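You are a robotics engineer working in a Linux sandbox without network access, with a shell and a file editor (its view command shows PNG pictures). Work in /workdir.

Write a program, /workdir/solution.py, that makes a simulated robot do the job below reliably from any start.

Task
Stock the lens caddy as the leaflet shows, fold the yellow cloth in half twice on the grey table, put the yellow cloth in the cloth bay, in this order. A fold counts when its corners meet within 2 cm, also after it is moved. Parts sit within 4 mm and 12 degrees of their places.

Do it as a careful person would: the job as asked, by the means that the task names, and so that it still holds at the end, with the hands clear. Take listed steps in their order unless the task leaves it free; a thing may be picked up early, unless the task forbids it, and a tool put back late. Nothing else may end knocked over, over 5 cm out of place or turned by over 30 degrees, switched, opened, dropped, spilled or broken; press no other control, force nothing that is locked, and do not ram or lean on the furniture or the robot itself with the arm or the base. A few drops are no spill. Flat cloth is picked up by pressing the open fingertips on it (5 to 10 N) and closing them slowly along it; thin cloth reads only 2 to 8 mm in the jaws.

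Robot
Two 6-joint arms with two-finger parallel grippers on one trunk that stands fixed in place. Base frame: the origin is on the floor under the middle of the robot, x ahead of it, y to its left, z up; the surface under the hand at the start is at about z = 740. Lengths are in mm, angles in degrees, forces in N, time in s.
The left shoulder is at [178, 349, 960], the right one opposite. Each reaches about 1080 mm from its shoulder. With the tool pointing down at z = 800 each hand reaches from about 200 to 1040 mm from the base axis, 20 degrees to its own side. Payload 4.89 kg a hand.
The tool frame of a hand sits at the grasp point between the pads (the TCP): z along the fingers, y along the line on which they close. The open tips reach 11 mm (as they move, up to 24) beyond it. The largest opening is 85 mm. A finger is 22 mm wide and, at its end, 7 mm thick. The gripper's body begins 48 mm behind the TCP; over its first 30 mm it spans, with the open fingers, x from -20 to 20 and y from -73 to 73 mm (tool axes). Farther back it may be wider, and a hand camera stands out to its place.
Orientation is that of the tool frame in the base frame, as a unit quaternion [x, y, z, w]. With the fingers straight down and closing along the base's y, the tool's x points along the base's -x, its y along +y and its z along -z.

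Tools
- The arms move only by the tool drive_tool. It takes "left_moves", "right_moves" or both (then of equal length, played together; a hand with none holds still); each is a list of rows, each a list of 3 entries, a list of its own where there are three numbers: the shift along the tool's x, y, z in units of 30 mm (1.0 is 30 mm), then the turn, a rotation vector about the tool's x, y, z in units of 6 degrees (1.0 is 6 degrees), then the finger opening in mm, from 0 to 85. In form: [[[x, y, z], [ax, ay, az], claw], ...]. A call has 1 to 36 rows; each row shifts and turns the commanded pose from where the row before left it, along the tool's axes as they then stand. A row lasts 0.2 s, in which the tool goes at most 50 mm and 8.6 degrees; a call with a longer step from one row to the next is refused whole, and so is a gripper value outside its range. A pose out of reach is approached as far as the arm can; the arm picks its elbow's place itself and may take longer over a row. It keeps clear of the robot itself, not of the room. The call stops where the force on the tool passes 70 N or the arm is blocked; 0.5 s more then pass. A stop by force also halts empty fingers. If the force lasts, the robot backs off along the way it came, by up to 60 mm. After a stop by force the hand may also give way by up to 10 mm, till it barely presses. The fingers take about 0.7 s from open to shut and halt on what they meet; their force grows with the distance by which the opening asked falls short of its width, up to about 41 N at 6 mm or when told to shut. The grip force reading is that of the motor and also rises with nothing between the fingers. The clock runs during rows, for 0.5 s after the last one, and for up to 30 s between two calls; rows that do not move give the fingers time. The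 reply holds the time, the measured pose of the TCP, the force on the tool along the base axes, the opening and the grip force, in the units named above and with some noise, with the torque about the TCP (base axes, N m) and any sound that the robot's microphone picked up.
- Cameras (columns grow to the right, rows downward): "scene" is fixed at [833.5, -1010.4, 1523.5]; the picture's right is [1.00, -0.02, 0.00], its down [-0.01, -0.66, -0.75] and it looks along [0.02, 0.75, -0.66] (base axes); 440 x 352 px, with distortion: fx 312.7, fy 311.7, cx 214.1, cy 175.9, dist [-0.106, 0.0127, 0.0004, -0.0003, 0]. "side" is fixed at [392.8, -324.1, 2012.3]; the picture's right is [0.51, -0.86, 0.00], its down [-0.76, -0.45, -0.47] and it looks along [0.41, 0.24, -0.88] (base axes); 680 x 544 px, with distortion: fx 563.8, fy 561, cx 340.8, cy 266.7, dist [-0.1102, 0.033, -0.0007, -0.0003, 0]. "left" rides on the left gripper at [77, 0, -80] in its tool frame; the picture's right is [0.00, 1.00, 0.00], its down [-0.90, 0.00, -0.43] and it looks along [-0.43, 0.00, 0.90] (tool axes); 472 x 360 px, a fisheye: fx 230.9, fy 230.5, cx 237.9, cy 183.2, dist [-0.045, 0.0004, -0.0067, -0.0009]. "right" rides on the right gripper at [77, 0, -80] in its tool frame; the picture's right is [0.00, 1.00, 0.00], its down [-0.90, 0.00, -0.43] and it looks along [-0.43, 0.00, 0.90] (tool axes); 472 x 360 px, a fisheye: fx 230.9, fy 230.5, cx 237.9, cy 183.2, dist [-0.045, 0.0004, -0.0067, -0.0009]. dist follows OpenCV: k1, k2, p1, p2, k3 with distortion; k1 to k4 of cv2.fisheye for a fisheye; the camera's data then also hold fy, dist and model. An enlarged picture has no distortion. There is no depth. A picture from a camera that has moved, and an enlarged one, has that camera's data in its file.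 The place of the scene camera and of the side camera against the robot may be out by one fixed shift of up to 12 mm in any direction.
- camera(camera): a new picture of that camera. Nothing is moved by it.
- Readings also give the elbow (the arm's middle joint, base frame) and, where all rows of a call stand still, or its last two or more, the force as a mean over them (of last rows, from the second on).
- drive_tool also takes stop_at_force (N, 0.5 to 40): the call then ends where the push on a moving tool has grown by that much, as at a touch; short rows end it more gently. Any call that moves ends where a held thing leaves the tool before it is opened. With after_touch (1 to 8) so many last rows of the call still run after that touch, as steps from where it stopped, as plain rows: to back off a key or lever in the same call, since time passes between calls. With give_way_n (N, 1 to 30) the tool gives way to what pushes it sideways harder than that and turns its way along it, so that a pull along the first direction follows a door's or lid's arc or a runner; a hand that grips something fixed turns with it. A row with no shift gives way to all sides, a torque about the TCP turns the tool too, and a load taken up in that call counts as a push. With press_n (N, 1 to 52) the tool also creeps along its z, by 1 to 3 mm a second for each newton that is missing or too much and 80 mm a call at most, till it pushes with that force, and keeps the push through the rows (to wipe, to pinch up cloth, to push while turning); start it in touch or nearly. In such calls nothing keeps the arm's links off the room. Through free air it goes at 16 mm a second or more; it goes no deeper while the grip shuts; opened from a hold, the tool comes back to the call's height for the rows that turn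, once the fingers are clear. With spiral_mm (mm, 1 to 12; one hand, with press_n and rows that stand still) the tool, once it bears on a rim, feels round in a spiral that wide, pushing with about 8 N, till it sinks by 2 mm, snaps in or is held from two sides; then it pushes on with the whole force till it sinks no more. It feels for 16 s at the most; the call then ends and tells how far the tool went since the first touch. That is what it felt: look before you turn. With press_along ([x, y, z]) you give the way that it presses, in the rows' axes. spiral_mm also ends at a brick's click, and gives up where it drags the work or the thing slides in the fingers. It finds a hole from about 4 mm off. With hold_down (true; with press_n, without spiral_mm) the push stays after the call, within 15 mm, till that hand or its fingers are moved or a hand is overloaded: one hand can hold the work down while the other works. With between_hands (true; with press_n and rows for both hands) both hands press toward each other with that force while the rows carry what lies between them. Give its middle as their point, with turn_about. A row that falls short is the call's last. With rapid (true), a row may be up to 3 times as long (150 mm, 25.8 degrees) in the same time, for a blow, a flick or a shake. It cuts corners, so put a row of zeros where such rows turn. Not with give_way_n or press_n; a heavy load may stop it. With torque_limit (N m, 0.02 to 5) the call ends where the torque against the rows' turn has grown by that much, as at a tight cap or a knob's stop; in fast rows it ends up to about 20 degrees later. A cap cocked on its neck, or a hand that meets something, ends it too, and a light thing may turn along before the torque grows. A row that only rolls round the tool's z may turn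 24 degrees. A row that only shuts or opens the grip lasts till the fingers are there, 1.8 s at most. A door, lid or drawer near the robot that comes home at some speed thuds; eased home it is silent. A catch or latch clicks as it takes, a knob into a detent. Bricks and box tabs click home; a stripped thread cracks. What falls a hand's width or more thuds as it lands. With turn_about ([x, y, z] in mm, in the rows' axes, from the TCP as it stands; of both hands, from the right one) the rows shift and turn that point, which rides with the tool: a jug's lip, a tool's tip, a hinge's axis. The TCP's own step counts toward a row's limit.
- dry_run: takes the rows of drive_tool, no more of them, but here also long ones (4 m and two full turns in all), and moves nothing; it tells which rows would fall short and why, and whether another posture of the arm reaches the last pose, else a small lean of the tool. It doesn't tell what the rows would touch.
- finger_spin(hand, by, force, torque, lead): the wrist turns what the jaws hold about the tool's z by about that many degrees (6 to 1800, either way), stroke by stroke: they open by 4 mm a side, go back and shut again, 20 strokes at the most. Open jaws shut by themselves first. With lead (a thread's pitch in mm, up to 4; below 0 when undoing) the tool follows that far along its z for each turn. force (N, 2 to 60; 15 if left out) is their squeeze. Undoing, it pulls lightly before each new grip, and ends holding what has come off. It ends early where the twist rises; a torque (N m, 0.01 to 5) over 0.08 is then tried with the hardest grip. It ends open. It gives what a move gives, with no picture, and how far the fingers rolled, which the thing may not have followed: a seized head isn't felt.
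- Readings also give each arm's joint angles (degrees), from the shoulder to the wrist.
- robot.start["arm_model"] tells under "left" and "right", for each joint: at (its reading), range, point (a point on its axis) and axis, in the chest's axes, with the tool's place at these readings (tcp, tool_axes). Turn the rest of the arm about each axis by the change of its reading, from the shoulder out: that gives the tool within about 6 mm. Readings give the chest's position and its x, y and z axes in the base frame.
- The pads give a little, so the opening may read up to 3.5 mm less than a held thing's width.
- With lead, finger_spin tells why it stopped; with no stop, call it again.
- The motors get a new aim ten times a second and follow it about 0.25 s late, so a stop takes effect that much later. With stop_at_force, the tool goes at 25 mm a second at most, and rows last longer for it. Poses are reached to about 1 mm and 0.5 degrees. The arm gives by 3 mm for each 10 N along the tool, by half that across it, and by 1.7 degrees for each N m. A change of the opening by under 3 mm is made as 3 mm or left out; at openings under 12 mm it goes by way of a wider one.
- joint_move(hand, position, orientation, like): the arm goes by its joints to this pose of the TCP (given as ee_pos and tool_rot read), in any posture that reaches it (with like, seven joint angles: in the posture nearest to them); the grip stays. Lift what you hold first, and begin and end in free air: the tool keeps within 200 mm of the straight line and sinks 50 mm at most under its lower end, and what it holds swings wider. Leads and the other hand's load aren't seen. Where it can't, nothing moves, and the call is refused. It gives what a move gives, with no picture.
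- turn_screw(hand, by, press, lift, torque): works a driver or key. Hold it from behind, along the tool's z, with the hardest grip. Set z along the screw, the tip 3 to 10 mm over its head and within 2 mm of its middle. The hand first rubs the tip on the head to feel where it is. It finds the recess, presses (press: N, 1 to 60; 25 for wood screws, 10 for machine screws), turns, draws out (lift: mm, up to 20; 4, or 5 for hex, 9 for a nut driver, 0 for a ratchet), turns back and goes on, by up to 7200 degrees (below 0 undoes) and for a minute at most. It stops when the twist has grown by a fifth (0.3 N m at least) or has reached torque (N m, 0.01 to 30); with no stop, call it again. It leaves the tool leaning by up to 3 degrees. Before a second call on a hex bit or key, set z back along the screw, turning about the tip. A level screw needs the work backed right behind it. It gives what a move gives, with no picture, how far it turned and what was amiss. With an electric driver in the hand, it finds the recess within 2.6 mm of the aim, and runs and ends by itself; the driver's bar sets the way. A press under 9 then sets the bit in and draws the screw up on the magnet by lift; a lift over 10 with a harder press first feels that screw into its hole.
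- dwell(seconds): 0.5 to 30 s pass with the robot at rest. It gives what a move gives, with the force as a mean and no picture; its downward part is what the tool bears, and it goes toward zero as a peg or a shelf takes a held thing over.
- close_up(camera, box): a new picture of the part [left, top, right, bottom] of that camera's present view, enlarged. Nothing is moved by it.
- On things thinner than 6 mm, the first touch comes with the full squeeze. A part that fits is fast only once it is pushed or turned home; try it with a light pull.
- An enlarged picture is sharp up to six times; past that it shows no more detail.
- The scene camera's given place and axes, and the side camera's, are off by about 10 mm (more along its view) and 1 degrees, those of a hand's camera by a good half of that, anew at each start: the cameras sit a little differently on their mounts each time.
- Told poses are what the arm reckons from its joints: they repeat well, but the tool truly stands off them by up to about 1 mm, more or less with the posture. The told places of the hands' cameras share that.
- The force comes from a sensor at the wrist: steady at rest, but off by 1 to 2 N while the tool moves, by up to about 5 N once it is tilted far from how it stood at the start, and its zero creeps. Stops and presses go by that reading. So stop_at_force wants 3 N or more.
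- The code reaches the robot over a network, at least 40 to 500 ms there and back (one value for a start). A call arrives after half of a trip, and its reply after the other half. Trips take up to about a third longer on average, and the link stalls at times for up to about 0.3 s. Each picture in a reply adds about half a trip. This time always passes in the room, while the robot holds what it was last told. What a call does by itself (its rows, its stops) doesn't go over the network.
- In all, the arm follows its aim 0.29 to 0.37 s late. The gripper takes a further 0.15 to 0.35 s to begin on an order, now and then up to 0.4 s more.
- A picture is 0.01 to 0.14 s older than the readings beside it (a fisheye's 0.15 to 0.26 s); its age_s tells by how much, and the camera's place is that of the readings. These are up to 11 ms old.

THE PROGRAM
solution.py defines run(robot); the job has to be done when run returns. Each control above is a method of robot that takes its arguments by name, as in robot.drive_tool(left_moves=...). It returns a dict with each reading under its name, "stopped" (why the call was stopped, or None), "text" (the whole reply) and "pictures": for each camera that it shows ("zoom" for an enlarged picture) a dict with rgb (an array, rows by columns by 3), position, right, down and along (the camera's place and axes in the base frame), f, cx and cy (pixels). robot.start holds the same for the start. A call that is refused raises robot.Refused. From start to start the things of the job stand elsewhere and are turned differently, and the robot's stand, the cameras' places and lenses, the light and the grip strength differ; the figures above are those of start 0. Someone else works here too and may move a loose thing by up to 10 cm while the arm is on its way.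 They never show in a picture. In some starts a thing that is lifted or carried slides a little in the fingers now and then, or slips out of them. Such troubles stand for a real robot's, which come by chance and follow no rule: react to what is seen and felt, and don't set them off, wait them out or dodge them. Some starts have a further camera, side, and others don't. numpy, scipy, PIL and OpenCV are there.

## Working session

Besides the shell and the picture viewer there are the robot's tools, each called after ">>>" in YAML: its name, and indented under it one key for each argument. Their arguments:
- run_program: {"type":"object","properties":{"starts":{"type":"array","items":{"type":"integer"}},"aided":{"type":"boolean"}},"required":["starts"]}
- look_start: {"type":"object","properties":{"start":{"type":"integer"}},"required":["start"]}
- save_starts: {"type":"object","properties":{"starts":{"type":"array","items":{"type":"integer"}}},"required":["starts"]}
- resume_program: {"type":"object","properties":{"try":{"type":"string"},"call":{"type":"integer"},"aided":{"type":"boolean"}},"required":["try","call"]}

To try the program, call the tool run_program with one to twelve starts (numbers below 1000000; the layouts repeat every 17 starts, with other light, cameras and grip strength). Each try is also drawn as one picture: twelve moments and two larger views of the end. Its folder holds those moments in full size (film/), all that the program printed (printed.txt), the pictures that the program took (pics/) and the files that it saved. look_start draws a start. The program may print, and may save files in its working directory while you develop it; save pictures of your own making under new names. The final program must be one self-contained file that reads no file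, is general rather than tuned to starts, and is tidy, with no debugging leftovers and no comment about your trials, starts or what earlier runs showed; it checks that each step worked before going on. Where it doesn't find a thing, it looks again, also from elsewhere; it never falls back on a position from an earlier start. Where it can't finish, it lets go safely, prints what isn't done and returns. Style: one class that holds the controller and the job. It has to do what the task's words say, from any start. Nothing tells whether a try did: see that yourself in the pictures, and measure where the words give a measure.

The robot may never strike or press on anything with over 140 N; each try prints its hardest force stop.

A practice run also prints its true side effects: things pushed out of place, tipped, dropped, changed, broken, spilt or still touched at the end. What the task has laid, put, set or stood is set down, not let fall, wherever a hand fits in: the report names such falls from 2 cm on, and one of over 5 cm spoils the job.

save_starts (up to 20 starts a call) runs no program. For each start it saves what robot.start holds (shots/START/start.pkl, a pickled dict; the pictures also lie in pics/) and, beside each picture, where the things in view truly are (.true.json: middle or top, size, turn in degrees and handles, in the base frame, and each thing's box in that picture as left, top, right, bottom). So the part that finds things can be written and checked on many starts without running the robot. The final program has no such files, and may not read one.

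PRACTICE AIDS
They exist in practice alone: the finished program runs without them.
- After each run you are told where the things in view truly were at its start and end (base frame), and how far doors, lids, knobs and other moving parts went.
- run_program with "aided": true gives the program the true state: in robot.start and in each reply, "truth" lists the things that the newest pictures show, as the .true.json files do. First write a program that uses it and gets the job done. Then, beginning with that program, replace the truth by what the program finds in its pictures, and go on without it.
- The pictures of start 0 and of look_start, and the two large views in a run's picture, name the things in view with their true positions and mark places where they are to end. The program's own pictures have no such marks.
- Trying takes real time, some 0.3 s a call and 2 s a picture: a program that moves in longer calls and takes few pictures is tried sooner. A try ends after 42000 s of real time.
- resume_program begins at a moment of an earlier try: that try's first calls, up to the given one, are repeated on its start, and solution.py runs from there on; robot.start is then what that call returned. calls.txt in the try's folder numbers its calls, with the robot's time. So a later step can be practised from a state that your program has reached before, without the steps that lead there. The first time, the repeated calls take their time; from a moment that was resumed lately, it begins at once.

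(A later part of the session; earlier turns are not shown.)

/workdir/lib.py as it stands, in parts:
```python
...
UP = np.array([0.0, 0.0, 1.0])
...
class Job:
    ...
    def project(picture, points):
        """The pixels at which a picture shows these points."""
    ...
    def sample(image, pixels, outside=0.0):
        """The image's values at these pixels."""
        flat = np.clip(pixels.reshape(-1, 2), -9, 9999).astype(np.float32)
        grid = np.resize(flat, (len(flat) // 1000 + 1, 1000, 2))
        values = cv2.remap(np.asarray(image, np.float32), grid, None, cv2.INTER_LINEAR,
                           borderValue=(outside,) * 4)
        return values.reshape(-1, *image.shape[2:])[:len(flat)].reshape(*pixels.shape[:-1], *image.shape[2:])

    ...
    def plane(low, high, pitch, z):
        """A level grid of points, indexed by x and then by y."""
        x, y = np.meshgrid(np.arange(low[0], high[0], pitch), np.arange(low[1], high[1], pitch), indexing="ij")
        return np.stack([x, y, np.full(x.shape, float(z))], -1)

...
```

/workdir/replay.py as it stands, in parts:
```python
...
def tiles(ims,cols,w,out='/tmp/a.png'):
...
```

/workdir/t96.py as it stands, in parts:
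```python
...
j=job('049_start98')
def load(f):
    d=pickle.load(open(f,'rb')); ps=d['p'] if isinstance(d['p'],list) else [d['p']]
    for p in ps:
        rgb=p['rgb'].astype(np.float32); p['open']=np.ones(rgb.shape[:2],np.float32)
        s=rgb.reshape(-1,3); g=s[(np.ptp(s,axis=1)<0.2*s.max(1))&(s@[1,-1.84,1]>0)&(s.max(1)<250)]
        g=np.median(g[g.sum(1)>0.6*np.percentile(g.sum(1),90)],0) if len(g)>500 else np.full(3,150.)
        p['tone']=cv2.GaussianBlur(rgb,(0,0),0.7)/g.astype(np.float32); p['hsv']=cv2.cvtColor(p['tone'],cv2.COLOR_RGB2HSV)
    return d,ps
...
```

```bash
cd /workdir; sed -n '/VARIANT B/,$p' runs/053_start121/log.txt | cut -c1-230 | grep -v "stop stopped" | head -70; cat t96.py | head -30; cat mont.py
```

```text
 6773 1255.1 c619  VARIANT B 131.31 -135.00 270.00
 6773 1255.1 c619  misfit [129.9,130.1] 0.49 0.27 [2.4,5.1,10.0,10.8]
 6774 1255.1 c619 n160 gape [552.2,-68.2,742.0] [[-1.7,0.1,0.0],[4.3,1.4,0.0]] 5.80
 6774 1255.1 c619  STEP offer 17 0.27
 6778 1255.1 c619  slide right 0.27 [612.5,-133.5,754.1,42.2,0.0,0.0] [602.4,-130.0,754.1,42.2,0.0,0.0] [602.4,-130.0,754.1,-45.0,0.0,0.0] [546.3,-139.5,754.1,-45.0,0.0,0.0]
 6795 1264.3 c622  unshifted right 0 1211
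 6826 1268.9 c625  CL pressed [[551, -68, 742], [552, -70, 743], [551, -68, 745], [560, -72, 757]] 757.00 0.26 sides [18.0,2.0,3.0,16.0] diag [3.0,16.0]
 6907 1274.3 c626  CL slid [[610, -73, 742], [609, -75, 743], [610, -73, 744], [606, -82, 757]] 757.00 0.27 sides [18.0,2.0,2.0,16.0] diag [2.0,16.0]
 6907 1274.3 c626  slid [1.4,0.3,0.3,-0.0,0.1,0.0] [2.2, 0.5, 9.4]
 6961 1285.0 c635  CL STATE [[608, -74, 742], [606, -76, 743], [608, -74, 743], [605, -81, 755]] 755.00 0.26 sides [15.0,3.0,3.0,14.0] diag [1.0,13.0]
 6961 1285.0 c635  PAIRS folds 2 ab 3 cd 14 | ad 15 bc 2 | ac 1 bd 13
 6961 1285.0 c635  misfit [131.0,132.1] 1.32 0.27 [0.0,0.0,7.0,8.8]
 6961 1285.0 c635 n162 gape [608.1,-74.4,742.0] [[-0.0,1.2,0.0],[1.8,-3.5,0.0]] 2.34
 6961 1285.0 c635  STEP stow 18 0.27
 6979 1292.4 c638 n163 caddy 0.81 [815.6,152.0,740.0] -91.70
 6984 1292.4 c638  stow 11.33 -140.34 [[-19.6,-76.6],[-18.7,-204.0]] [('left', array([ 90.,  -0., -38.]))] (array([885.5611585 , 184.89808306, 754.        ]), np.float64(-91.69725860074927), -10)
 7012 1303.5 c641  unshifted left 0 1257
 7046 1310.0 c644  CL risen [[608, -74, 741], [607, -76, 742], [608, -74, 743], [605, -81, 755]] 761.00 0.26 sides [16.0,2.0,2.0,14.0] diag [2.0,14.0]
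 7046 1310.0 c644  PAIRS risen ab 2 cd 14 | ad 15 bc 2 | ac 2 bd 14
 7102 1314.2 c646 n164 shut_left
 7106 1314.2 c647 n165 shut_scene
 7106 1314.2 c647  CL shut [[602, -74, 742], [601, -75, 743], [602, -74, 744], [600, -81, 755]] 762.00 0.26 sides [15.0,2.0,2.0,13.0] diag [2.0,13.0]
 7106 1314.2 c647  PAIRS shut ab 1 cd 13 | ad 14 bc 1 | ac 2 bd 13
 7106 1314.2 c647  clamped 2 left 2.30 26.90 [1.4, 0.9, 5.6]
 7187 1319.8 c649 n166 hang_left
 7190 1319.8 c650 n167 hang_scene
 7190 1319.8 c650  CL hang [[537, -95, 863], [545, -92, 865], [552, -86, 865], [571, -89, 868]] 996.00 0.07 sides [35.0,9.0,9.0,19.0] diag [18.0,26.0]
 7190 1319.8 c650  PAIRS hang ab 8 cd 19 | ad 34 bc 9 | ac 17 bd 26
 7277 1326.6 c651  CL wall [[912, 67, 782], [922, 57, 783], [943, 44, 788], [939, 23, 789]] 915.00 0.08 sides [52.0,14.0,25.0,21.0] diag [39.0,38.0]
 7277 1326.6 c651  PAIRS wall ab 14 cd 21 | ad 52 bc 25 | ac 39 bd 38
 7370 1333.1 c653 n168 placed_left
 7374 1333.1 c654 n169 placed_scene
 7374 1333.1 c654  CL placed [[897, 81, 745], [947, 83, 745], [947, 82, 746], [936, 79, 755]] 777.00 0.24 sides [40.0,50.0,1.0,15.0] diag [50.0,15.0]
 7374 1333.1 c654  PAIRS placed ab 50 cd 14 | ad 40 bc 1 | ac 50 bd 15
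 7374 1333.1 c654  DIP B 0 [885.6,184.9,754.0] -91.70
 7374 1333.1 c654  CL dip [[897, 81, 745], [947, 83, 745], [947, 82, 746], [936, 79, 755]] 777.00 0.24 sides [40.0,50.0,1.0,15.0] diag [50.0,15.0]
 7374 1333.1 c654  PAIRS dip ab 50 cd 14 | ad 40 bc 1 | ac 50 bd 15
 7428 1338.0 c655  CL dip hang [[905, 48, 801], [930, 54, 807], [941, 44, 808], [940, 20, 809]] 935.00 0.08 sides [46.0,26.0,15.0,24.0] diag [37.0,35.0]
 7528 1346.1 c657  DIP B 1 [885.6,184.9,754.0] -91.70
 7528 1346.1 c657  CL dip [[896, 80, 745], [949, 83, 745], [948, 81, 745], [936, 79, 756]] 776.00 0.24 sides [41.0,53.0,2.0,16.0] diag [52.0,17.0]
 7528 1346.1 c657  PAIRS dip ab 53 cd 16 | ad 41 bc 2 | ac 52 bd 17
 7552 1348.1 c658  CL opened [[896, 80, 745], [949, 83, 745], [948, 81, 745], [936, 79, 756]] 777.00 0.24 sides [41.0,53.0,2.0,16.0] diag [52.0,17.0]
 7552 1348.1 c658  PAIRS opened ab 53 cd 16 | ad 41 bc 2 | ac 52 bd 17
 7578 1350.2 c660 n170 drawn_left
 7579 1350.2 c661 n171 drawn_scene
 7579 1350.2 c661  CL drawn [[896, 80, 745], [949, 83, 745], [948, 81, 745], [936, 79, 756]] 772.00 0.26 sides [41.0,53.0,2.0,16.0] diag [52.0,17.0]
 7579 1350.2 c661  PAIRS drawn ab 53 cd 16 | ad 41 bc 2 | ac 52 bd 17
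 7604 1359.7 c669  CL STATE [[896, 80, 745], [949, 83, 745], [948, 81, 745], [936, 79, 756]] 772.00 0.26 sides [41.0,53.0,2.0,16.0] diag [52.0,17.0]
 7604 1359.7 c669  PAIRS folds 2 ab 53 cd 16 | ad 41 bc 2 | ac 52 bd 17
 7604 1359.7 c669  in bay [-59.7,-63.9] [71.3,68.6]
 7604 1359.7 c669  misfit [129.6,131.2] 2.20 0.26 [1.7,4.6,18.6,25.6]
 7604 1359.7 c669 n173 gape [946.2,83.0,746.0] [[0.0,0.0,0.0],[-6.1,-6.4,0.0]] 3.49
 7604 1359.7 c669  DONE B
 7604 1359.7 c669  CL DONE [[896, 80, 745], [949, 83, 745], [948, 81, 745], [936, 79, 756]] 772.00 0.26 sides [41.0,53.0,2.0,16.0] diag [52.0,17.0]
 7604 1359.7 c669  PAIRS DONE ab 53 cd 16 | ad 41 bc 2 | ac 52 bd 17
 7606 1359.7 c670 n174 done_scene
 7608 1359.7 c671 n175 done_side
 7618 1365.4 c672  CL before pat [[896, 80, 745], [949, 83, 745], [948, 81, 745], [936, 79, 756]] 772.00 0.26 sides [41.0,53.0,2.0,16.0] diag [52.0,17.0]
 7618 1365.4 c672  PAIRS before pat ab 53 cd 16 | ad 41 bc 2 | ac 52 bd 17
 7678 1371.5 c675  CL patting [[896, 80, 744], [949, 83, 744], [949, 81, 745], [940, 78, 752]] 771.00 0.26 sides [45.0,53.0,2.0,12.0] diag [53.0,13.0]
 7707 1373.5 c676  SHORT 7.71 [927.0,89.4,779.0,-57.4,24.1,-0.2] [927.2,90.7,786.6,-57.6,24.2,-0.2] 62.47 time_s: 1373.5
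left_ee_pos: [927.0, 89.4, 779.0]
left_tool_rot: [0.47, 0.858, -0.102, 0.182]
left_force: [-0.8, -0.6, 1.0]
left_moment: [0.15, -0.1, 0.07]
left_gripper_width: 0.0
left_grip_force: 21.4
 7714 1375.7 c677  CL after pat [[896, 80, 745], [949, 83, 745], [949, 81, 745], [937, 77, 757]] 771.00 0.26 sides [43.0,53.0,2.0,17.0] diag [53.0,18.0]
 7714 1375.7 c677  PAIRS after pat ab 53 cd 17 | ad 42 bc 2 | ac 53 bd 18
 7739 1384.2 c684  CL STATE [[896, 80, 745], [949, 83, 745], [949, 81, 745], [937, 77, 757]] 771.00 0.26 sides [43.0,53.0,2.0,17.0] diag [53.0,18.0]
from replay import *
import sys
j=job('049_start98')
def load(f):
    d=pickle.load(open(f,'rb')); ps=d['p'] if isinstance(d['p'],list) else [d['p']]
    for p in ps:
        rgb=p['rgb'].astype(np.float32); p['open']=np.ones(rgb.shape[:2],np.float32)
        s=rgb.reshape(-1,3); g=s[(np.ptp(s,axis=1)<0.2*s.max(1))&(s@[1,-1.84,1]>0)&(s.max(1)<250)]
        g=np.median(g[g.sum(1)>0.6*np.percentile(g.sum(1),90)],0) if len(g)>500 else np.full(3,150.)
        p['tone']=cv2.GaussianBlur(rgb,(0,0),0.7)/g.astype(np.float32); p['hsv']=cv2.cvtColor(p['tone'],cv2.COLOR_RGB2HSV)
    return d,ps
def twofold():
    out=[]
    for d in sorted(glob.glob('runs/04[678]_start*')):
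        for f in sorted(glob.glob(d+'/k*_cloth.pkl')):
            t=pickle.load(open(f,'rb'))['t']
            if t:
                q=np.array(t['own_corners'],float); m=np.linalg.norm(q[:,None]-q,axis=-1).max()
                if m<45: out.append((f,m,q))
    return out
if __name__=='__main__':
    L=twofold(); pickle.dump(L,open('twofold.pkl','wb'))
    for f,m,q in L: print(f,round(m),(q-q[q[:,2].argmin()]).round().astype(int).tolist(), q[:,2].min())
import sys,glob,cv2,numpy as np,os
def mont(files,out='/tmp/a.png',cols=3,w=560):
    ims=[]
    for f in files:
        im=cv2.imread(f); s=w/max(im.shape[:2]); im=cv2.resize(im,None,fx=s,fy=s,interpolation=cv2.INTER_CUBIC if s>1 else cv2.INTER_AREA)
        cv2.putText(im,os.path.basename(f)[:-4],(4,14),0,0.5,(0,0,255),1); ims.append(im)
    H=max(i.shape[0] for i in ims)
    ims=[cv2.copyMakeBorder(i,0,H-i.shape[0],0,w-i.shape[1],0) for i in ims]
    while len(ims)%cols: ims.append(ims[0]*0)
    cv2.imwrite(out,np.vstack([np.hstack(ims[i:i+cols]) for i in range(0,len(ims),cols)]))
if __name__=='__main__':
    mont(sys.argv[3:],cols=int(sys.argv[1]),w=int(sys.argv[2]))
```

```bash
cd /workdir; for S in 120 123 126 129 130 131; do echo == $S; sed -n '/VARIANT [AB]/,/PAIRS DONE/p' runs/053_start$S/log.txt | grep -E "CL (STATE|shut|hang|wall|dip|drawn|returned)|in bay|misfit|gape| stow " | cut -c20-200; done; python3 mont.py 5 390 $(for S in 120 121 123 126 129; do ls runs/053_start$S/n*hang_left.jpg runs/053_start$S/n*hang_right.jpg 2>/dev/null| head -1; done) $(for S in 120 121 123 126 129; do ls runs/053_start$S/n*hang_scene.jpg | head -1; done) $(for S in 120 121 123 126 129; do ls runs/053_start$S/n*done_scene.jpg | head -1; done)
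```

```text
== 120
misfit [132.6,132.6] 1.58 0.27 [0.0,3.1,13.4,16.9]
125 gape [497.0,-189.1,742.0] [[0.0,0.0,0.0],[-6.8,11.5,0.0]] 1.88
CL STATE [[557, -53, 745], [562, -64, 743], [559, -59, 742], [558, -61, 740]] 762.00 0.26 sides [9.0,12.0,6.0,3.0] diag [7.0,6.0]
misfit [132.0,133.9] 1.46 0.28 [0.0,0.0,13.2,17.3]
127 gape [556.3,-54.6,742.0] [[0.0,0.0,0.0],[5.8,-10.0,0.0]] 2.37
STEP stow 11 0.28
stow 11.00 -119.90 [[-18.4,-55.6],[-17.7,-184.2]] [('left', array([-90.,  -0.,  38.]))] (array([805.98110085,  62.55874586, 754.        ]), np.float64(74.66853119673857), -10)
CL shut [[552, -54, 744], [557, -66, 743], [554, -60, 742], [553, -62, 740]] 762.00 0.25 sides [9.0,13.0,7.0,3.0] diag [7.0,6.0]
CL hang [[519, -57, 867], [519, -69, 862], [517, -64, 863], [483, -75, 873]] 995.00 0.07 sides [41.0,13.0,5.0,37.0] diag [8.0,38.0]
CL wall [[788, 243, 787], [804, 242, 781], [798, 241, 781], [799, 207, 789]] 913.00 0.07 sides [38.0,17.0,6.0,35.0] diag [12.0,36.0]
CL dip [[769, 180, 748], [782, 179, 748], [778, 180, 746], [779, 178, 744]] 774.00 0.24 sides [11.0,13.0,5.0,3.0] diag [9.0,5.0]
CL dip hang [[787, 240, 806], [802, 238, 800], [796, 237, 799], [800, 204, 807]] 931.00 0.07 sides [38.0,16.0,6.0,34.0] diag [12.0,35.0]
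CL dip [[768, 179, 750], [781, 178, 749], [777, 179, 746], [778, 177, 744]] 774.00 0.25 sides [12.0,13.0,5.0,3.0] diag [10.0,6.0]
CL drawn [[767, 178, 749], [781, 179, 749], [777, 179, 746], [778, 177, 744]] 763.00 0.27 sides [12.0,14.0,5.0,3.0] diag [10.0,6.0]
CL STATE [[767, 178, 749], [781, 179, 749], [777, 179, 746], [778, 177, 744]] 763.00 0.27 sides [12.0,14.0,5.0,3.0] diag [10.0,6.0]
in bay [-71.0,-66.2] [61.0,68.6]
misfit [131.5,134.1] 2.02 0.27 [2.5,5.3,12.1,14.1]
138 gape [769.3,175.6,746.0] [[0.0,0.0,0.0],[8.3,2.2,0.0]] 4.79
== 123
misfit [129.6,131.7] 0.98 0.27 [3.5,5.7,10.5,11.8]
115 gape [442.7,-152.5,742.0] [[0.0,0.0,0.0],[2.4,-1.0,0.0]] 2.41
CL STATE [[505, -16, 742], [507, -22, 742], [508, -15, 741], [504, -18, 743]] 754.00 0.26 sides [2.0,6.0,7.0,5.0] diag [3.0,5.0]
misfit [131.1,131.4] 1.68 0.27 [0.0,4.4,9.0,11.4]
117 gape [506.4,-16.1,742.0] [[0.0,0.0,0.0],[1.3,-0.5,0.0]] 3.17
STEP stow 9 0.27
stow 10.13 -78.54 [[-20.4,-14.6],[-18.2,-142.5]] [('left', array([-90.,  -0.,  38.]))] (array([775.63669113, 165.77702676, 754.        ]), np.float64(90.64355722231267), -10)
CL shut [[500, -16, 742], [501, -21, 742], [503, -15, 741], [499, -18, 743]] 767.00 0.24 sides [2.0,5.0,6.0,5.0] diag [3.0,4.0]
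CL hang [[462, -20, 871], [455, -24, 872], [444, -16, 871], [469, -23, 874]] 998.00 0.07 sides [8.0,8.0,14.0,26.0] diag [18.0,14.0]
CL wall [[715, 322, 784], [720, 315, 784], [712, 305, 784], [716, 327, 787]] 911.00 0.07 sides [6.0,9.0,13.0,23.0] diag [17.0,13.0]
CL dip [[711, 266, 746], [719, 265, 746], [711, 266, 745], [714, 266, 747]] 776.00 0.23 sides [3.0,8.0,8.0,4.0] diag [1.0,5.0]
CL dip hang [[715, 317, 805], [721, 308, 807], [713, 297, 805], [715, 325, 810]] 932.00 0.07 sides [9.0,11.0,14.0,29.0] diag [20.0,18.0]
CL dip [[710, 265, 746], [717, 264, 746], [708, 265, 745], [713, 265, 747]] 775.00 0.24 sides [3.0,7.0,9.0,5.0] diag [2.0,4.0]
CL drawn [[710, 266, 746], [717, 265, 746], [708, 265, 745], [712, 263, 748]] 760.00 0.26 sides [4.0,7.0,9.0,5.0] diag [2.0,6.0]
CL STATE [[710, 266, 746], [717, 265, 746], [708, 265, 745], [712, 263, 748]] 760.00 0.26 sides [4.0,7.0,9.0,5.0] diag [2.0,6.0]
in bay [-72.3,-65.3] [61.7,69.5]
misfit [130.0,131.6] 0.82 0.27 [3.2,5.9,10.4,12.2]
128 gape [710.5,264.4,746.0] [[0.0,0.0,0.0],[0.2,1.3,0.0]] 5.70
== 126
misfit [130.7,130.9] 0.53 0.27 [0.0,3.0,11.2,13.0]
122 gape [450.1,-8.9,742.0] [[0.0,0.0,0.0],[4.7,4.5,0.0]] 3.73
CL STATE [[512, -141, 743], [509, -141, 748], [507, -145, 741], [509, -132, 742]] 756.00 0.27 sides [10.0,6.0,8.0,13.0] diag [7.0,11.0]
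misfit [131.0,132.0] 0.70 0.27 [0.0,0.0,0.0,4.4]
124 gape [511.3,-141.0,742.0] [[0.0,0.0,0.0],[-4.2,-4.2,0.0]] 5.07
STEP stow 13 0.27
stow 10.13 -81.63 [[-18.4,-17.8],[-17.4,-145.4]] [('left', array([-90.,  -0.,  38.]))] (array([761.03639007,  68.84174422, 754.        ]), np.float64(88.10547289097622), -10)
CL shut [[509, -141, 743], [505, -140, 748], [503, -146, 741], [506, -132, 741]] 760.00 0.25 sides [10.0,6.0,9.0,14.0] diag [8.0,11.0]
CL hang [[464, -140, 859], [470, -137, 863], [449, -142, 862], [456, -132, 863]] 992.00 0.07 sides [12.0,8.0,22.0,12.0] diag [15.0,15.0]
CL wall [[822, 227, 777], [819, 232, 781], [827, 208, 781], [816, 215, 782]] 910.00 0.07 sides [14.0,7.0,25.0,13.0] diag [20.0,17.0]
CL dip [[825, 173, 749], [823, 169, 753], [829, 168, 745], [818, 169, 746]] 773.00 0.24 sides [9.0,6.0,10.0,11.0] diag [8.0,9.0]
CL dip hang [[823, 225, 797], [819, 230, 801], [827, 201, 801], [818, 212, 802]] 930.00 0.07 sides [15.0,8.0,30.0,14.0] diag [25.0,18.0]
CL dip [[825, 175, 749], [822, 171, 754], [831, 172, 745], [819, 173, 746]] 771.00 0.24 sides [7.0,7.0,13.0,12.0] diag [8.0,9.0]
CL drawn [[825, 176, 749], [823, 171, 753], [831, 172, 745], [819, 173, 746]] 763.00 0.27 sides [7.0,7.0,11.0,12.0] diag [8.0,8.0]
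CL STATE [[825, 176, 749], [823, 171, 753], [831, 172, 745], [819, 173, 746]] 763.00 0.27 sides [7.0,7.0,11.0,12.0] diag [8.0,8.0]
in bay [-72.9,-62.3] [57.5,67.1]
misfit [129.3,130.5] 1.00 0.27 [0.0,0.0,10.3,14.4]
135 gape [829.5,169.9,746.0] [[0.0,0.0,0.0],[-2.3,5.1,0.0]] 2.80
== 129
misfit [128.0,130.2] 0.38 0.26 [1.6,4.9,10.0,11.7]
144 gape [553.7,-7.4,742.0] [[0.0,0.0,0.0],[-1.4,-1.1,0.0]] 4.17
CL STATE [[610, -144, 747], [605, -140, 747], [611, -143, 741], [608, -138, 742]] 752.00 0.27 sides [8.0,6.0,9.0,6.0] diag [6.0,6.0]
misfit [129.0,130.0] 0.19 0.27 [0.0,4.0,8.8,10.4]
146 gape [609.8,-141.9,742.0] [[0.0,0.0,0.0],[0.0,0.0,0.0]] 2.80
STEP stow 12 0.27
stow 11.20 -78.49 [[-18.9,-15.0],[-19.6,-142.0]] [('left', array([-90.,  -0.,  38.]))] (array([877.29722761, 128.80330891, 754.        ]), np.float64(87.87683500787642), -10)
CL shut [[602, -145, 747], [597, -141, 747], [603, -144, 741], [601, -139, 742]] 760.00 0.26 sides [8.0,6.0,9.0,5.0] diag [6.0,7.0]
CL hang [[571, -141, 865], [574, -135, 871], [542, -143, 872], [564, -137, 869]] 996.00 0.07 sides [9.0,9.0,33.0,23.0] diag [30.0,10.0]
CL wall [[954, 287, 788], [943, 301, 791], [957, 261, 794], [952, 281, 791]] 912.00 0.08 sides [7.0,18.0,42.0,21.0] diag [27.0,22.0]
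CL dip [[945, 230, 750], [937, 228, 751], [948, 227, 745], [942, 224, 746]] 774.00 0.24 sides [8.0,8.0,13.0,7.0] diag [7.0,8.0]
CL dip hang [[953, 285, 808], [944, 295, 811], [957, 261, 815], [951, 277, 812]] 933.00 0.08 sides [9.0,14.0,37.0,17.0] diag [25.0,19.0]
CL dip [[945, 231, 750], [937, 229, 753], [949, 229, 745], [943, 226, 746]] 773.00 0.24 sides [7.0,9.0,14.0,7.0] diag [7.0,10.0]
CL drawn [[945, 232, 750], [938, 229, 751], [949, 229, 745], [943, 227, 746]] 763.00 0.27 sides [7.0,8.0,13.0,6.0] diag [7.0,7.0]
CL STATE [[945, 232, 750], [938, 229, 751], [949, 229, 745], [943, 227, 746]] 763.00 0.27 sides [7.0,8.0,13.0,6.0] diag [7.0,7.0]
in bay [-71.3,-63.1] [58.6,69.9]
misfit [129.4,131.4] 1.25 0.27 [1.8,4.1,8.7,11.8]
157 gape [946.4,231.3,746.0] [[0.0,0.0,0.0],[-5.7,1.6,0.0]] 2.56
== 130
misfit [128.3,134.2] 0.90 0.27 [3.1,8.2,15.2,16.8]
112 gape [568.6,-331.0,742.0] [[0.0,0.0,0.0],[-7.4,3.4,0.0]] 7.65
CL STATE [[604, -325, 744], [601, -320, 744], [612, -318, 744], [605, -323, 745]] 759.00 0.27 sides [2.0,6.0,11.0,9.0] diag [11.0,5.0]
misfit [129.7,135.2] 1.48 0.27 [0.0,1.0,10.9,13.8]
114 gape [605.7,-324.0,742.0] [[0.0,0.0,0.0],[8.1,5.4,0.0]] 3.24
STEP stow 8 0.27
stow 11.29 -260.48 [[-18.6,-199.2],[-21.6,-321.8]] [('left', array([-90.,  -0.,  38.]))] (array([759.40322705,  15.95772008, 754.        ]), np.float64(-15.757018912824122), -10)
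CL shut [[598, -325, 744], [595, -320, 744], [606, -318, 744], [599, -323, 745]] 767.00 0.26 sides [2.0,6.0,11.0,9.0] diag [11.0,5.0]
CL hang [[574, -321, 871], [564, -316, 868], [555, -314, 864], [576, -318, 871]] 998.00 0.07 sides [4.0,12.0,10.0,22.0] diag [21.0,13.0]
CL wall [[900, -85, 788], [893, -77, 783], [891, -76, 779], [904, -83, 787]] 913.00 0.10 sides [5.0,12.0,5.0,17.0] diag [16.0,13.0]
CL dip [[836, -73, 747], [839, -69, 747], [844, -69, 747], [841, -68, 749]] 778.00 0.24 sides [7.0,5.0,5.0,4.0] diag [9.0,3.0]
CL dip hang [[901, -86, 810], [893, -79, 805], [890, -77, 800], [905, -84, 809]] 935.00 0.10 sides [5.0,12.0,6.0,19.0] diag [17.0,14.0]
CL dip [[837, -72, 748], [839, -70, 748], [845, -69, 748], [842, -67, 749]] 777.00 0.24 sides [7.0,3.0,6.0,4.0] diag [9.0,4.0]
CL drawn [[837, -72, 748], [839, -70, 747], [845, -69, 747], [842, -68, 749]] 762.00 0.27 sides [6.0,3.0,6.0,4.0] diag [9.0,4.0]
CL STATE [[837, -72, 748], [839, -70, 747], [845, -69, 747], [842, -68, 749]] 762.00 0.27 sides [6.0,3.0,6.0,4.0] diag [9.0,4.0]
in bay [-71.9,-64.2] [60.3,65.0]
misfit [129.4,131.8] 1.35 0.27 [1.8,4.9,9.9,13.0]
125 gape [844.6,-68.8,746.0] [[0.0,0.0,0.0],[-5.9,-4.4,0.0]] 2.26
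== 131
misfit [130.0,130.4] 1.00 0.27 [0.0,3.5,8.6,9.6]
115 gape [594.4,-334.2,742.0] [[0.0,0.0,0.0],[0.0,0.0,0.0]] 6.55
CL STATE [[659, -196, 750], [659, -203, 742], [660, -198, 741], [656, -201, 748]] 753.00 0.26 sides [6.0,11.0,5.0,9.0] diag [9.0,7.0]
misfit [130.7,132.0] 1.54 0.27 [1.8,4.0,7.7,9.1]
117 gape [660.0,-195.3,742.0] [[0.0,0.0,0.0],[0.0,0.0,0.0]] 5.33
STEP stow 10 0.27
stow 15.00 -260.92 [[-18.4,-197.3],[-17.9,-324.5]] [('left', array([-90.,  -0.,  38.]))] (array([841.03791626, -43.46865784, 754.        ]), np.float64(34.31532045842334), -10)
CL shut [[654, -195, 750], [654, -202, 742], [655, -197, 741], [651, -201, 748]] 764.00 0.25 sides [7.0,11.0,5.0,9.0] diag [9.0,7.0]
CL hang [[616, -203, 866], [602, -206, 866], [593, -201, 868], [622, -206, 871]] 996.00 0.07 sides [8.0,14.0,10.0,30.0] diag [23.0,21.0]
CL wall [[957, 86, 778], [950, 73, 778], [939, 67, 776], [959, 84, 784]] 911.00 0.09 sides [7.0,15.0,13.0,27.0] diag [26.0,15.0]
CL dip [[891, 67, 755], [894, 64, 746], [889, 68, 745], [889, 64, 755]] 774.00 0.24 sides [4.0,10.0,6.0,11.0] diag [10.0,10.0]
CL dip hang [[961, 76, 793], [953, 63, 794], [942, 61, 792], [961, 78, 799]] 934.00 0.09 sides [6.0,15.0,11.0,26.0] diag [24.0,18.0]
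CL dip [[890, 66, 756], [892, 64, 746], [889, 67, 745], [890, 63, 755]] 774.00 0.24 sides [3.0,10.0,4.0,11.0] diag [11.0,9.0]
CL returned [[608, -205, 741], [608, -206, 747], [605, -203, 749], [616, -206, 740]] 775.00 0.21 sides [8.0,6.0,5.0,15.0] diag [9.0,11.0]
CL drawn [[608, -205, 741], [609, -206, 748], [606, -203, 750], [617, -206, 740]] 757.00 0.25 sides [9.0,7.0,5.0,15.0] diag [9.0,11.0]
CL STATE [[608, -205, 741], [609, -206, 748], [606, -203, 750], [617, -206, 740]] 757.00 0.25 sides [9.0,7.0,5.0,15.0] diag [9.0,11.0]
misfit [131.0,131.9] 0.98 0.27 [0.0,4.2,12.0,13.2]
128 gape [609.6,-202.4,742.0] [[0.0,0.0,0.0],[0.0,0.0,0.0]] 7.19
CL STATE [[531, -200, 729], [529, -201, 739], [526, -198, 740], [539, -201, 734]] 754.00 0.27 sides [9.0,10.0,4.0,15.0] diag [12.0,11.0]
misfit [130.1,131.8] 1.05 0.27 [0.0,0.0,0.0,6.4]
130 gape [527.9,-199.7,742.0] [[0.5,1.8,0.0],[-1.0,-0.5,0.0]] 0.00
STEP stow 12 0.27
stow 8.00 -229.74 [[-24.3,-199.9],[-24.0,-323.5]] [('left', array([-9.00000000e+01,  1.27222187e-14,  4.20000000e+01]))] (array([826.22166359, -14.71370997, 754.        ]), np.float
CL shut [[530, -204, 759], [535, -203, 766], [534, -201, 770], [537, -204, 750]] 770.00 0.26 sides [11.0,9.0,5.0,20.0] diag [12.0,16.0]
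CL hang [[601, -205, 993], [611, -203, 996], [614, -201, 1000], [602, -205, 983]] 1000.00 0.09 sides [10.0,11.0,5.0,21.0] diag [15.0,16.0]
CL wall [[923, 81, 907], [927, 87, 913], [928, 90, 917], [926, 85, 898]] 917.00 0.12 sides [10.0,9.0,5.0,20.0] diag [14.0,15.0]
CL dip [[799, -10, 769], [803, 1, 777], [802, 3, 781], [802, -7, 760]] 781.00 0.24 sides [10.0,14.0,5.0,23.0] diag [18.0,19.0]
CL drawn [[787, -15, 746], [789, -11, 760], [800, -6, 782], [788, -12, 745]] 782.00 0.26 sides [3.0,15.0,25.0,39.0] diag [39.0,15.0]
CL STATE [[786, -14, 745], [788, -11, 756], [786, -9, 758], [788, -12, 745]] 758.00 0.26 sides [3.0,12.0,3.0,13.0] diag [14.0,11.0]
in bay [-77.3,-73.1] [61.4,69.2]
misfit [130.8,131.4] 1.63 0.27 [1.8,5.1,9.4,11.4]
141 gape [788.6,-12.5,746.0] [[0.0,0.0,0.0],[0.0,0.0,0.0]] 9.74
```

View /tmp/a.png

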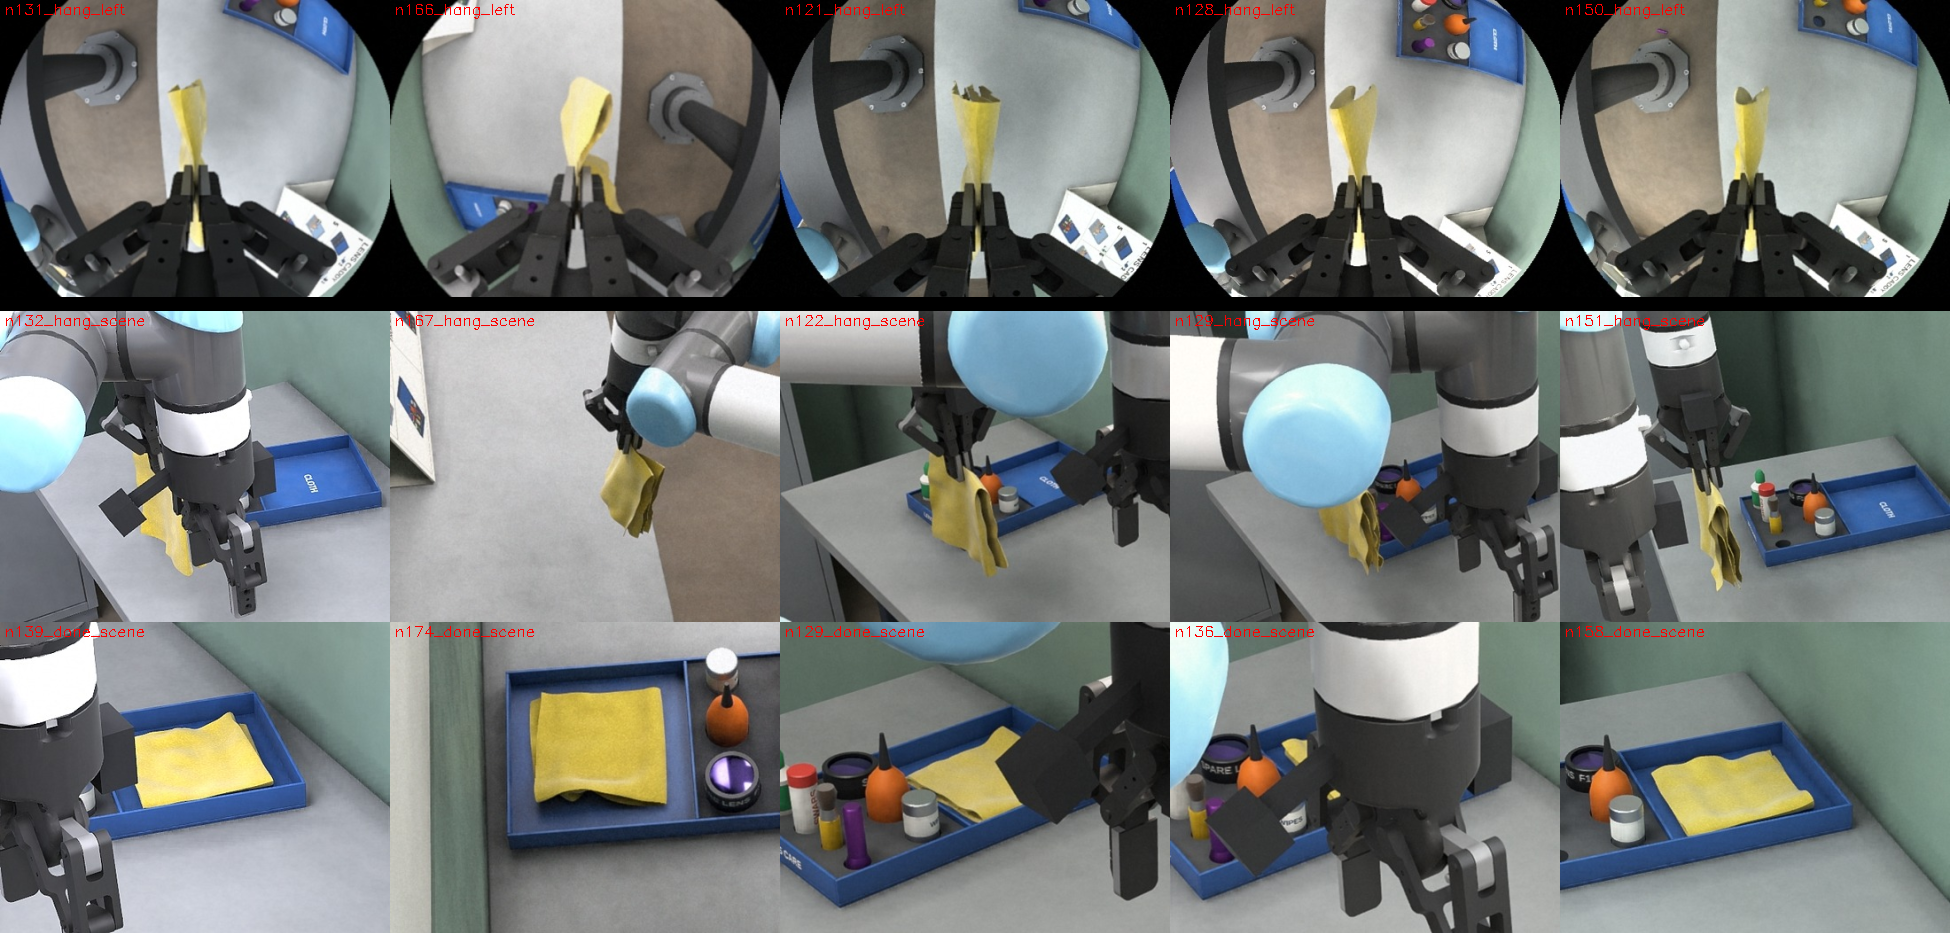

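```bash
cd /workdir; cat > t116.py <<'EOF'
from t96 import *
ims=[]
for run in sys.argv[1:]:
    L=open('runs/%s/log.txt'%run).read().split('\n'); k0=max(i for i,l in enumerate(L) if 'GIVE UP' in l and 'clamped 1' in ''.join(L[max(0,i-14):i]))if 0 else 0
    fs=sorted(glob.glob('runs/%s/k*_cloth.pkl'%run))
    for f in fs[-12:]:
        d,ps=load(f); p=ps[0]; mid=(d['low']+d['high'])/2
        g=j.plane(mid-170,mid+170,1.0,742)[::-1,::-1]; im=np.ascontiguousarray(j.sample(p['rgb'],j.project(p,g)).clip(0,255).astype(np.uint8))
        for n,q in zip('abcd',d['t']['own_corners']):
            u=(mid+170-np.array(q[:2])).astype(int); cv2.circle(im,(int(u[1]),int(u[0])),4,(255,0,0),-1); cv2.putText(im,n,(int(u[1])+4*('abcd'.index(n))*3-20,int(u[0])-6),0,0.6,(0,0,255),2)
        cv2.putText(im,run[-3:]+f.split('/')[-1][:4],(3,14),0,0.5,(0,0,0)); ims.append(im)
tiles(ims,8,245)
EOF
python3 t116.py 053_start127 053_start128 053_start125 053_start124; for S in 127 128; do sed -n '/GIVE UP/,$p' runs/053_start$S/log.txt | grep -E "STEP|corners |pinched|stretched|PAIRS folds" | cut -c20-230 | head -48; done
```

```text
PAIRS folds 1 ab 5 cd 10 | ad 248 bc 255 | ac 258 bd 246
STEP shake_out 7 0.53
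corners ([464, -100], 89, 0.9, 0.9, 120) ([719, -122], 88, 0.8, 1.0, 121) ([727, 0], 95, 0.8, 0.9, 2) ([475, 20], 90, 0.9, 0.7, 2)
pinched left [682.5,-111.5,766.3,93.5,-8.0,-0.4] [-15.3,-2.5,1.6] 2.50 right [504.0,-93.6,767.1,76.6,8.4,0.1] [15.7,-3.4,2.4] 2.90
stretched 177.27 [0.5, -2.9, -0.7] [0.2, 3.8, 0.5] 2.50 2.90
PAIRS folds 0 ab 5 cd 21 | ad 253 bc 230 | ac 232 bd 251
STEP shake_out 8 0.48
corners ([602, -146], 91, 0.8, 0.9, 2) ([720, -151], 83, 0.5, 0.9, 114) ([738, 69], 100, 0.2, 0.9, 125) ([618, 102], 88, 0.9, 0.9, 1)
pinched left [621.0,63.4,766.0,-11.9,0.2,0.1] [-3.1,-15.5,1.6] 2.20 right [612.3,-108.3,766.1,4.7,0.1,0.2] [-0.5,15.8,1.7] 2.50
stretched 183.85 [0.5, -2.3, -1.0] [0.6, 3.0, 0.7] 2.20 2.50
PAIRS folds 0 ab 9 cd 17 | ad 249 bc 228 | ac 232 bd 245
STEP shake_out 9 0.50
corners ([499, -154], 99, 0.6, 1.0, 2) ([615, -165], 87, 0.7, 0.8, 109) ([619, 86], 88, 0.8, 0.9, 113) ([507, 86], 94, 0.7, 1.0, 2)
pinched left [614.2,48.6,765.6,-172.3,-0.4,-0.3] [2.3,-16.3,1.2] 3.20 right [609.8,-127.0,766.9,170.6,-8.4,0.2] [3.9,15.0,2.2] 3.60
stretched 183.45 [0.2, -2.1, -1.1] [0.7, 2.1, 0.4] 3.20 3.60
PAIRS folds 0 ab 10 cd 19 | ad 248 bc 224 | ac 229 bd 243
STEP shake_out 10 0.51
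corners ([598, -165], 101, 0.5, 0.9, 3) ([719, -171], 98, 0.6, 0.9, 114) ([716, 77], 99, 0.7, 0.9, 112) ([604, 75], 97, 0.7, 1.0, 1)
pinched left [613.1,36.0,765.8,-9.8,0.0,-0.3] [-1.9,-15.1,1.4] 2.20 right [611.6,-131.8,766.1,7.0,-0.0,-0.2] [-1.3,15.8,1.7] 2.50
stretched 183.62 [0.3, -2.2, -0.7] [0.7, 2.6, 0.7] 2.20 2.50
PAIRS folds 0 ab 15 cd 13 | ad 248 bc 227 | ac 235 bd 240
STEP shake_out 11 0.50
corners ([492, -151], 104, 0.2, 1.0, 2) ([609, -164], 91, 0.7, 0.9, 105) ([616, 86], 98, 0.7, 0.9, 113) ([502, 86], 93, 0.8, 1.0, 0)
pinched left [613.9,46.7,765.5,-172.7,0.3,-0.4] [3.1,-15.8,1.1] 6.10 right [604.5,-126.7,766.9,169.9,-8.1,-0.3] [4.1,15.6,2.2] 2.50
stretched 184.66 [0.4, -1.5, -0.9] [1.3, 2.9, 1.2] 6.10 2.50
PAIRS folds 0 ab 12 cd 15 | ad 246 bc 224 | ac 231 bd 239
STEP shake_out 12 0.50
corners ([601, -167], 104, 0.1, 0.9, 3) ([716, -175], 103, 0.1, 0.9, 107) ([719, 71], 99, 0.6, 0.9, 115) ([604, 69], 95, 0.8, 1.0, 1)
pinched left [615.0,29.8,765.9,-9.3,0.1,-0.1] [-2.0,-15.5,1.5] 2.20 right [612.2,-135.3,766.1,7.7,-0.3,0.1] [-1.5,16.3,1.7] 2.50
stretched 183.36 [0.3, -1.7, -0.6] [0.1, 3.3, 1.0] 2.20 2.50
PAIRS folds 0 ab 8 cd 16 | ad 240 bc 216 | ac 224 bd 232
STEP shake_out 13 0.47
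corners ([508, -155], 115, 0.1, 0.5, 3) ([568, -167], 152, 0.0, 0.5, 64) ([602, -165], 96, 0.0, 0.8, 97) ([614, 84], 98, 0.5, 0.9, 113) ([501, 82], 95, 0.8, 0.9, 1) ([488, -122], 136, 0.0, 0.0, 29)
pinched left [609.0,44.2,765.5,-174.3,-0.2,-0.2] [2.8,-16.6,1.1] 2.90 right [599.7,-127.2,766.0,168.4,-0.3,-0.3] [3.6,14.8,1.6] 4.30
stretched 182.14 [0.0, -2.0, -0.8] [0.7, 2.5, 0.8] 3.20 4.30
PAIRS folds 0 ab 8 cd 21 | ad 244 bc 215 | ac 223 bd 236
STEP shake_out 14 0.49
corners ([602, -172], 100, 0.4, 0.9, 3) ([711, -179], 98, 0.4, 0.9, 112) ([717, 68], 104, 0.6, 0.9, 111) ([606, 69], 96, 0.6, 1.0, 2)
pinched left [613.0,27.7,765.8,-9.2,0.0,-0.2] [-1.8,-15.4,1.4] 2.20 right [613.3,-134.0,766.3,7.6,0.6,-0.2] [-1.5,16.5,1.9] 2.50
stretched 179.10 [0.1, -2.1, -1.0] [1.0, 2.5, 1.1] 2.20 2.50
PAIRS folds 0 ab 17 cd 32 | ad 247 bc 198 | ac 215 bd 230
STEP shake_out 15 0.47
corners ([498, -167], 82, 0.7, 1.0, 0) ([560, -169], 165, 0.0, 0.5, 62) ([598, -172], 102, 0.0, 0.6, 100) ([617, 73], 105, 0.3, 0.6, 109) ([508, 78], 89, 0.5, 0.9, 1)
pinched left [589.4,46.1,765.6,132.8,-0.3,0.0] [-9.6,-9.2,1.2] 2.20 right [521.5,-135.2,766.2,144.8,-0.0,0.0] [8.9,12.3,1.8] 2.20
stretched 236.01 [-0.1, 0.1, -1.0] [-0.5, 1.5, 0.5] 0.00 2.20
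PAIRS folds 1 ab 256 cd 249 | ad 8 bc 11 | ac 247 bd 258
STEP shake_out 7 0.52
corners ([466, -311], 91, 0.8, 0.9, 114) ([722, -322], 89, 0.9, 1.0, 117) ([726, -207], 96, 0.7, 0.8, 2) ([476, -190], 93, 0.9, 1.0, 3)
pinched left [684.5,-310.4,768.0,96.4,-24.1,-0.2] [-13.9,-3.0,2.8] 2.70 right [506.1,-304.7,765.9,78.8,-0.0,0.0] [15.8,-2.9,1.5] 1.50
stretched 176.96 [-0.5, -3.7, -0.2] [0.7, 3.5, 0.1] 2.70 1.50
PAIRS folds 0 ab 250 cd 251 | ad 14 bc 10 | ac 250 bd 250
STEP shake_out 8 0.48
corners ([592, -317], 94, 0.9, 1.0, 2) ([713, -330], 90, 0.5, 1.0, 110) ([730, -104], 102, 0.2, 0.5, 109) ([618, -71], 90, 0.8, 1.0, 2)
pinched left [622.9,-105.8,765.9,-44.7,0.2,0.1] [-9.5,-10.0,1.5] 1.90 right [606.5,-280.3,766.0,2.4,0.2,0.1] [0.5,15.7,1.6] 2.30
stretched 187.61 [-0.2, -1.5, -0.5] [1.1, 1.8, 0.0] 1.90 2.30
PAIRS folds 0 ab 175 cd 249 | ad 33 bc 129 | ac 282 bd 145
STEP shake_out 9 0.47
corners ([510, -369], 74, 0.2, 0.9, 4) ([606, -346], 108, 0.4, 0.7, 97) ([631, -288], 161, 0.0, 0.1, 102) ([582, -95], 130, 0.0, 0.1, 72) ([510, -93], 96, 0.9, 1.0, 1)
pinched left [522.5,-133.2,765.2,-8.6,-0.1,0.3] [-2.3,-16.0,0.8] 1.90 right [524.7,-318.0,766.6,8.7,0.1,-0.2] [-2.0,15.8,2.2] 1.90
stretched 208.60 [-1.1, -1.9, -1.0] [1.1, 1.4, 0.2] 1.90 1.90
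PAIRS folds 0 ab 234 cd 250 | ad 81 bc 164 | ac 320 bd 200
STEP shake_out 10 0.58
corners ([483, -321], 131, 0.0, 0.9, 3) ([524, -388], 51, 0.0, 1.0, 3) ([653, -175], 114, 0.3, 0.1, 37) ([488, -75], 86, 0.9, 1.0, 2)
pinched left [498.8,-115.9,765.3,-2.2,0.2,0.2] [0.5,-16.6,0.9] 1.90 right [517.9,-349.9,765.5,15.7,0.1,-0.0] [-4.2,15.1,1.1] 1.50
stretched 307.57 [-0.8, -2.8, 0.2] [0.3, 2.7, 0.2] 1.90 1.50
PAIRS folds 0 ab 231 cd 218 | ad 181 bc 166 | ac 360 bd 57
STEP shake_out 11 0.47
corners ([483, -421], 33, 0.0, 1.0, 6) ([612, -205], 120, 0.2, 0.1, 38) ([493, -68], 67, 0.1, 0.7, 2)
pinched left [483.0,-169.8,765.7,-11.3,-0.3,-0.0] [-2.7,-16.6,1.3] 1.50 right [491.6,-372.3,766.0,15.3,0.1,-0.2] [-4.0,14.8,1.6] 1.90
stretched 242.31 [-0.7, -2.7, -0.8] [0.3, 2.7, -0.1] 1.50 1.90
PAIRS folds 0 ab 229 cd 204 | ad 201 bc 179 | ac 353 bd 31
STEP shake_out 12 0.50
corners ([473, -364], 35, 0.0, 1.0, 2) ([624, -168], 116, 0.2, 0.1, 38) ([493, -16], 79, 0.3, 0.6, 3)
pinched left [603.9,-191.7,766.0,-192.5,0.2,0.0] [-2.2,-13.6,1.6] 1.50 right [503.3,-318.9,766.5,132.0,-0.0,-0.3] [12.2,9.8,2.1] 1.10
stretched 248.20 [-0.7, 0.2, -0.7] [0.1, -0.4, 0.1] 0.00 1.10
PAIRS folds 0 ab 145 cd 89 | ad 15 bc 101 | ac 94 bd 132
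STEP shake_out 13 0.24
corners ([496, -320], 91, 0.1, 0.5, 71) ([576, -446], 89, 0.2, 0.7, 27) ([611, -435], 97, 0.2, 0.8, 6) ([647, -336], 123, 0.0, 0.0, 66) ([652, -296], 95, 0.0, 0.4, 59) ([608, -281], 152, 0.0, 0.1, 23) ([546, -28
pinched right [604.3,-428.0,766.4,116.2,-0.1,0.1] [0.9,-0.1,2.0] 2.30
PAIRS folds 0 ab 205 cd 229 | ad 53 bc 68 | ac 267 bd 164
STEP shake_out 14 0.43
corners ([561, -476], 85, 0.2, 0.8, 7) ([630, -460], 83, 0.8, 0.9, 61) ([614, -243], 133, 0.0, 0.9, 89) ([496, -217], 85, 0.6, 0.9, 2)
pinched left [521.9,-247.1,765.7,-140.8,-0.0,0.3] [9.4,-11.7,1.3] 0.00 right [614.5,-423.4,766.1,-161.7,-0.3,0.1] [-4.1,14.6,1.7] 1.90
PAIRS folds 0 ab 207 cd 238 | ad 53 bc 71 | ac 275 bd 167
STEP shake_out 15 0.45
corners ([556, -479], 87, 0.6, 0.5, 7) ([629, -453], 107, 0.3, 0.6, 57) ([615, -240], 128, 0.0, 0.9, 90) ([499, -207], 87, 0.9, 1.0, 2)
pinched left [548.8,-243.9,765.8,-143.6,0.4,0.0] [9.0,-12.0,1.4] 0.00 right [605.9,-418.8,765.8,-160.7,-0.2,0.0] [-5.1,14.4,1.4] 1.90
```

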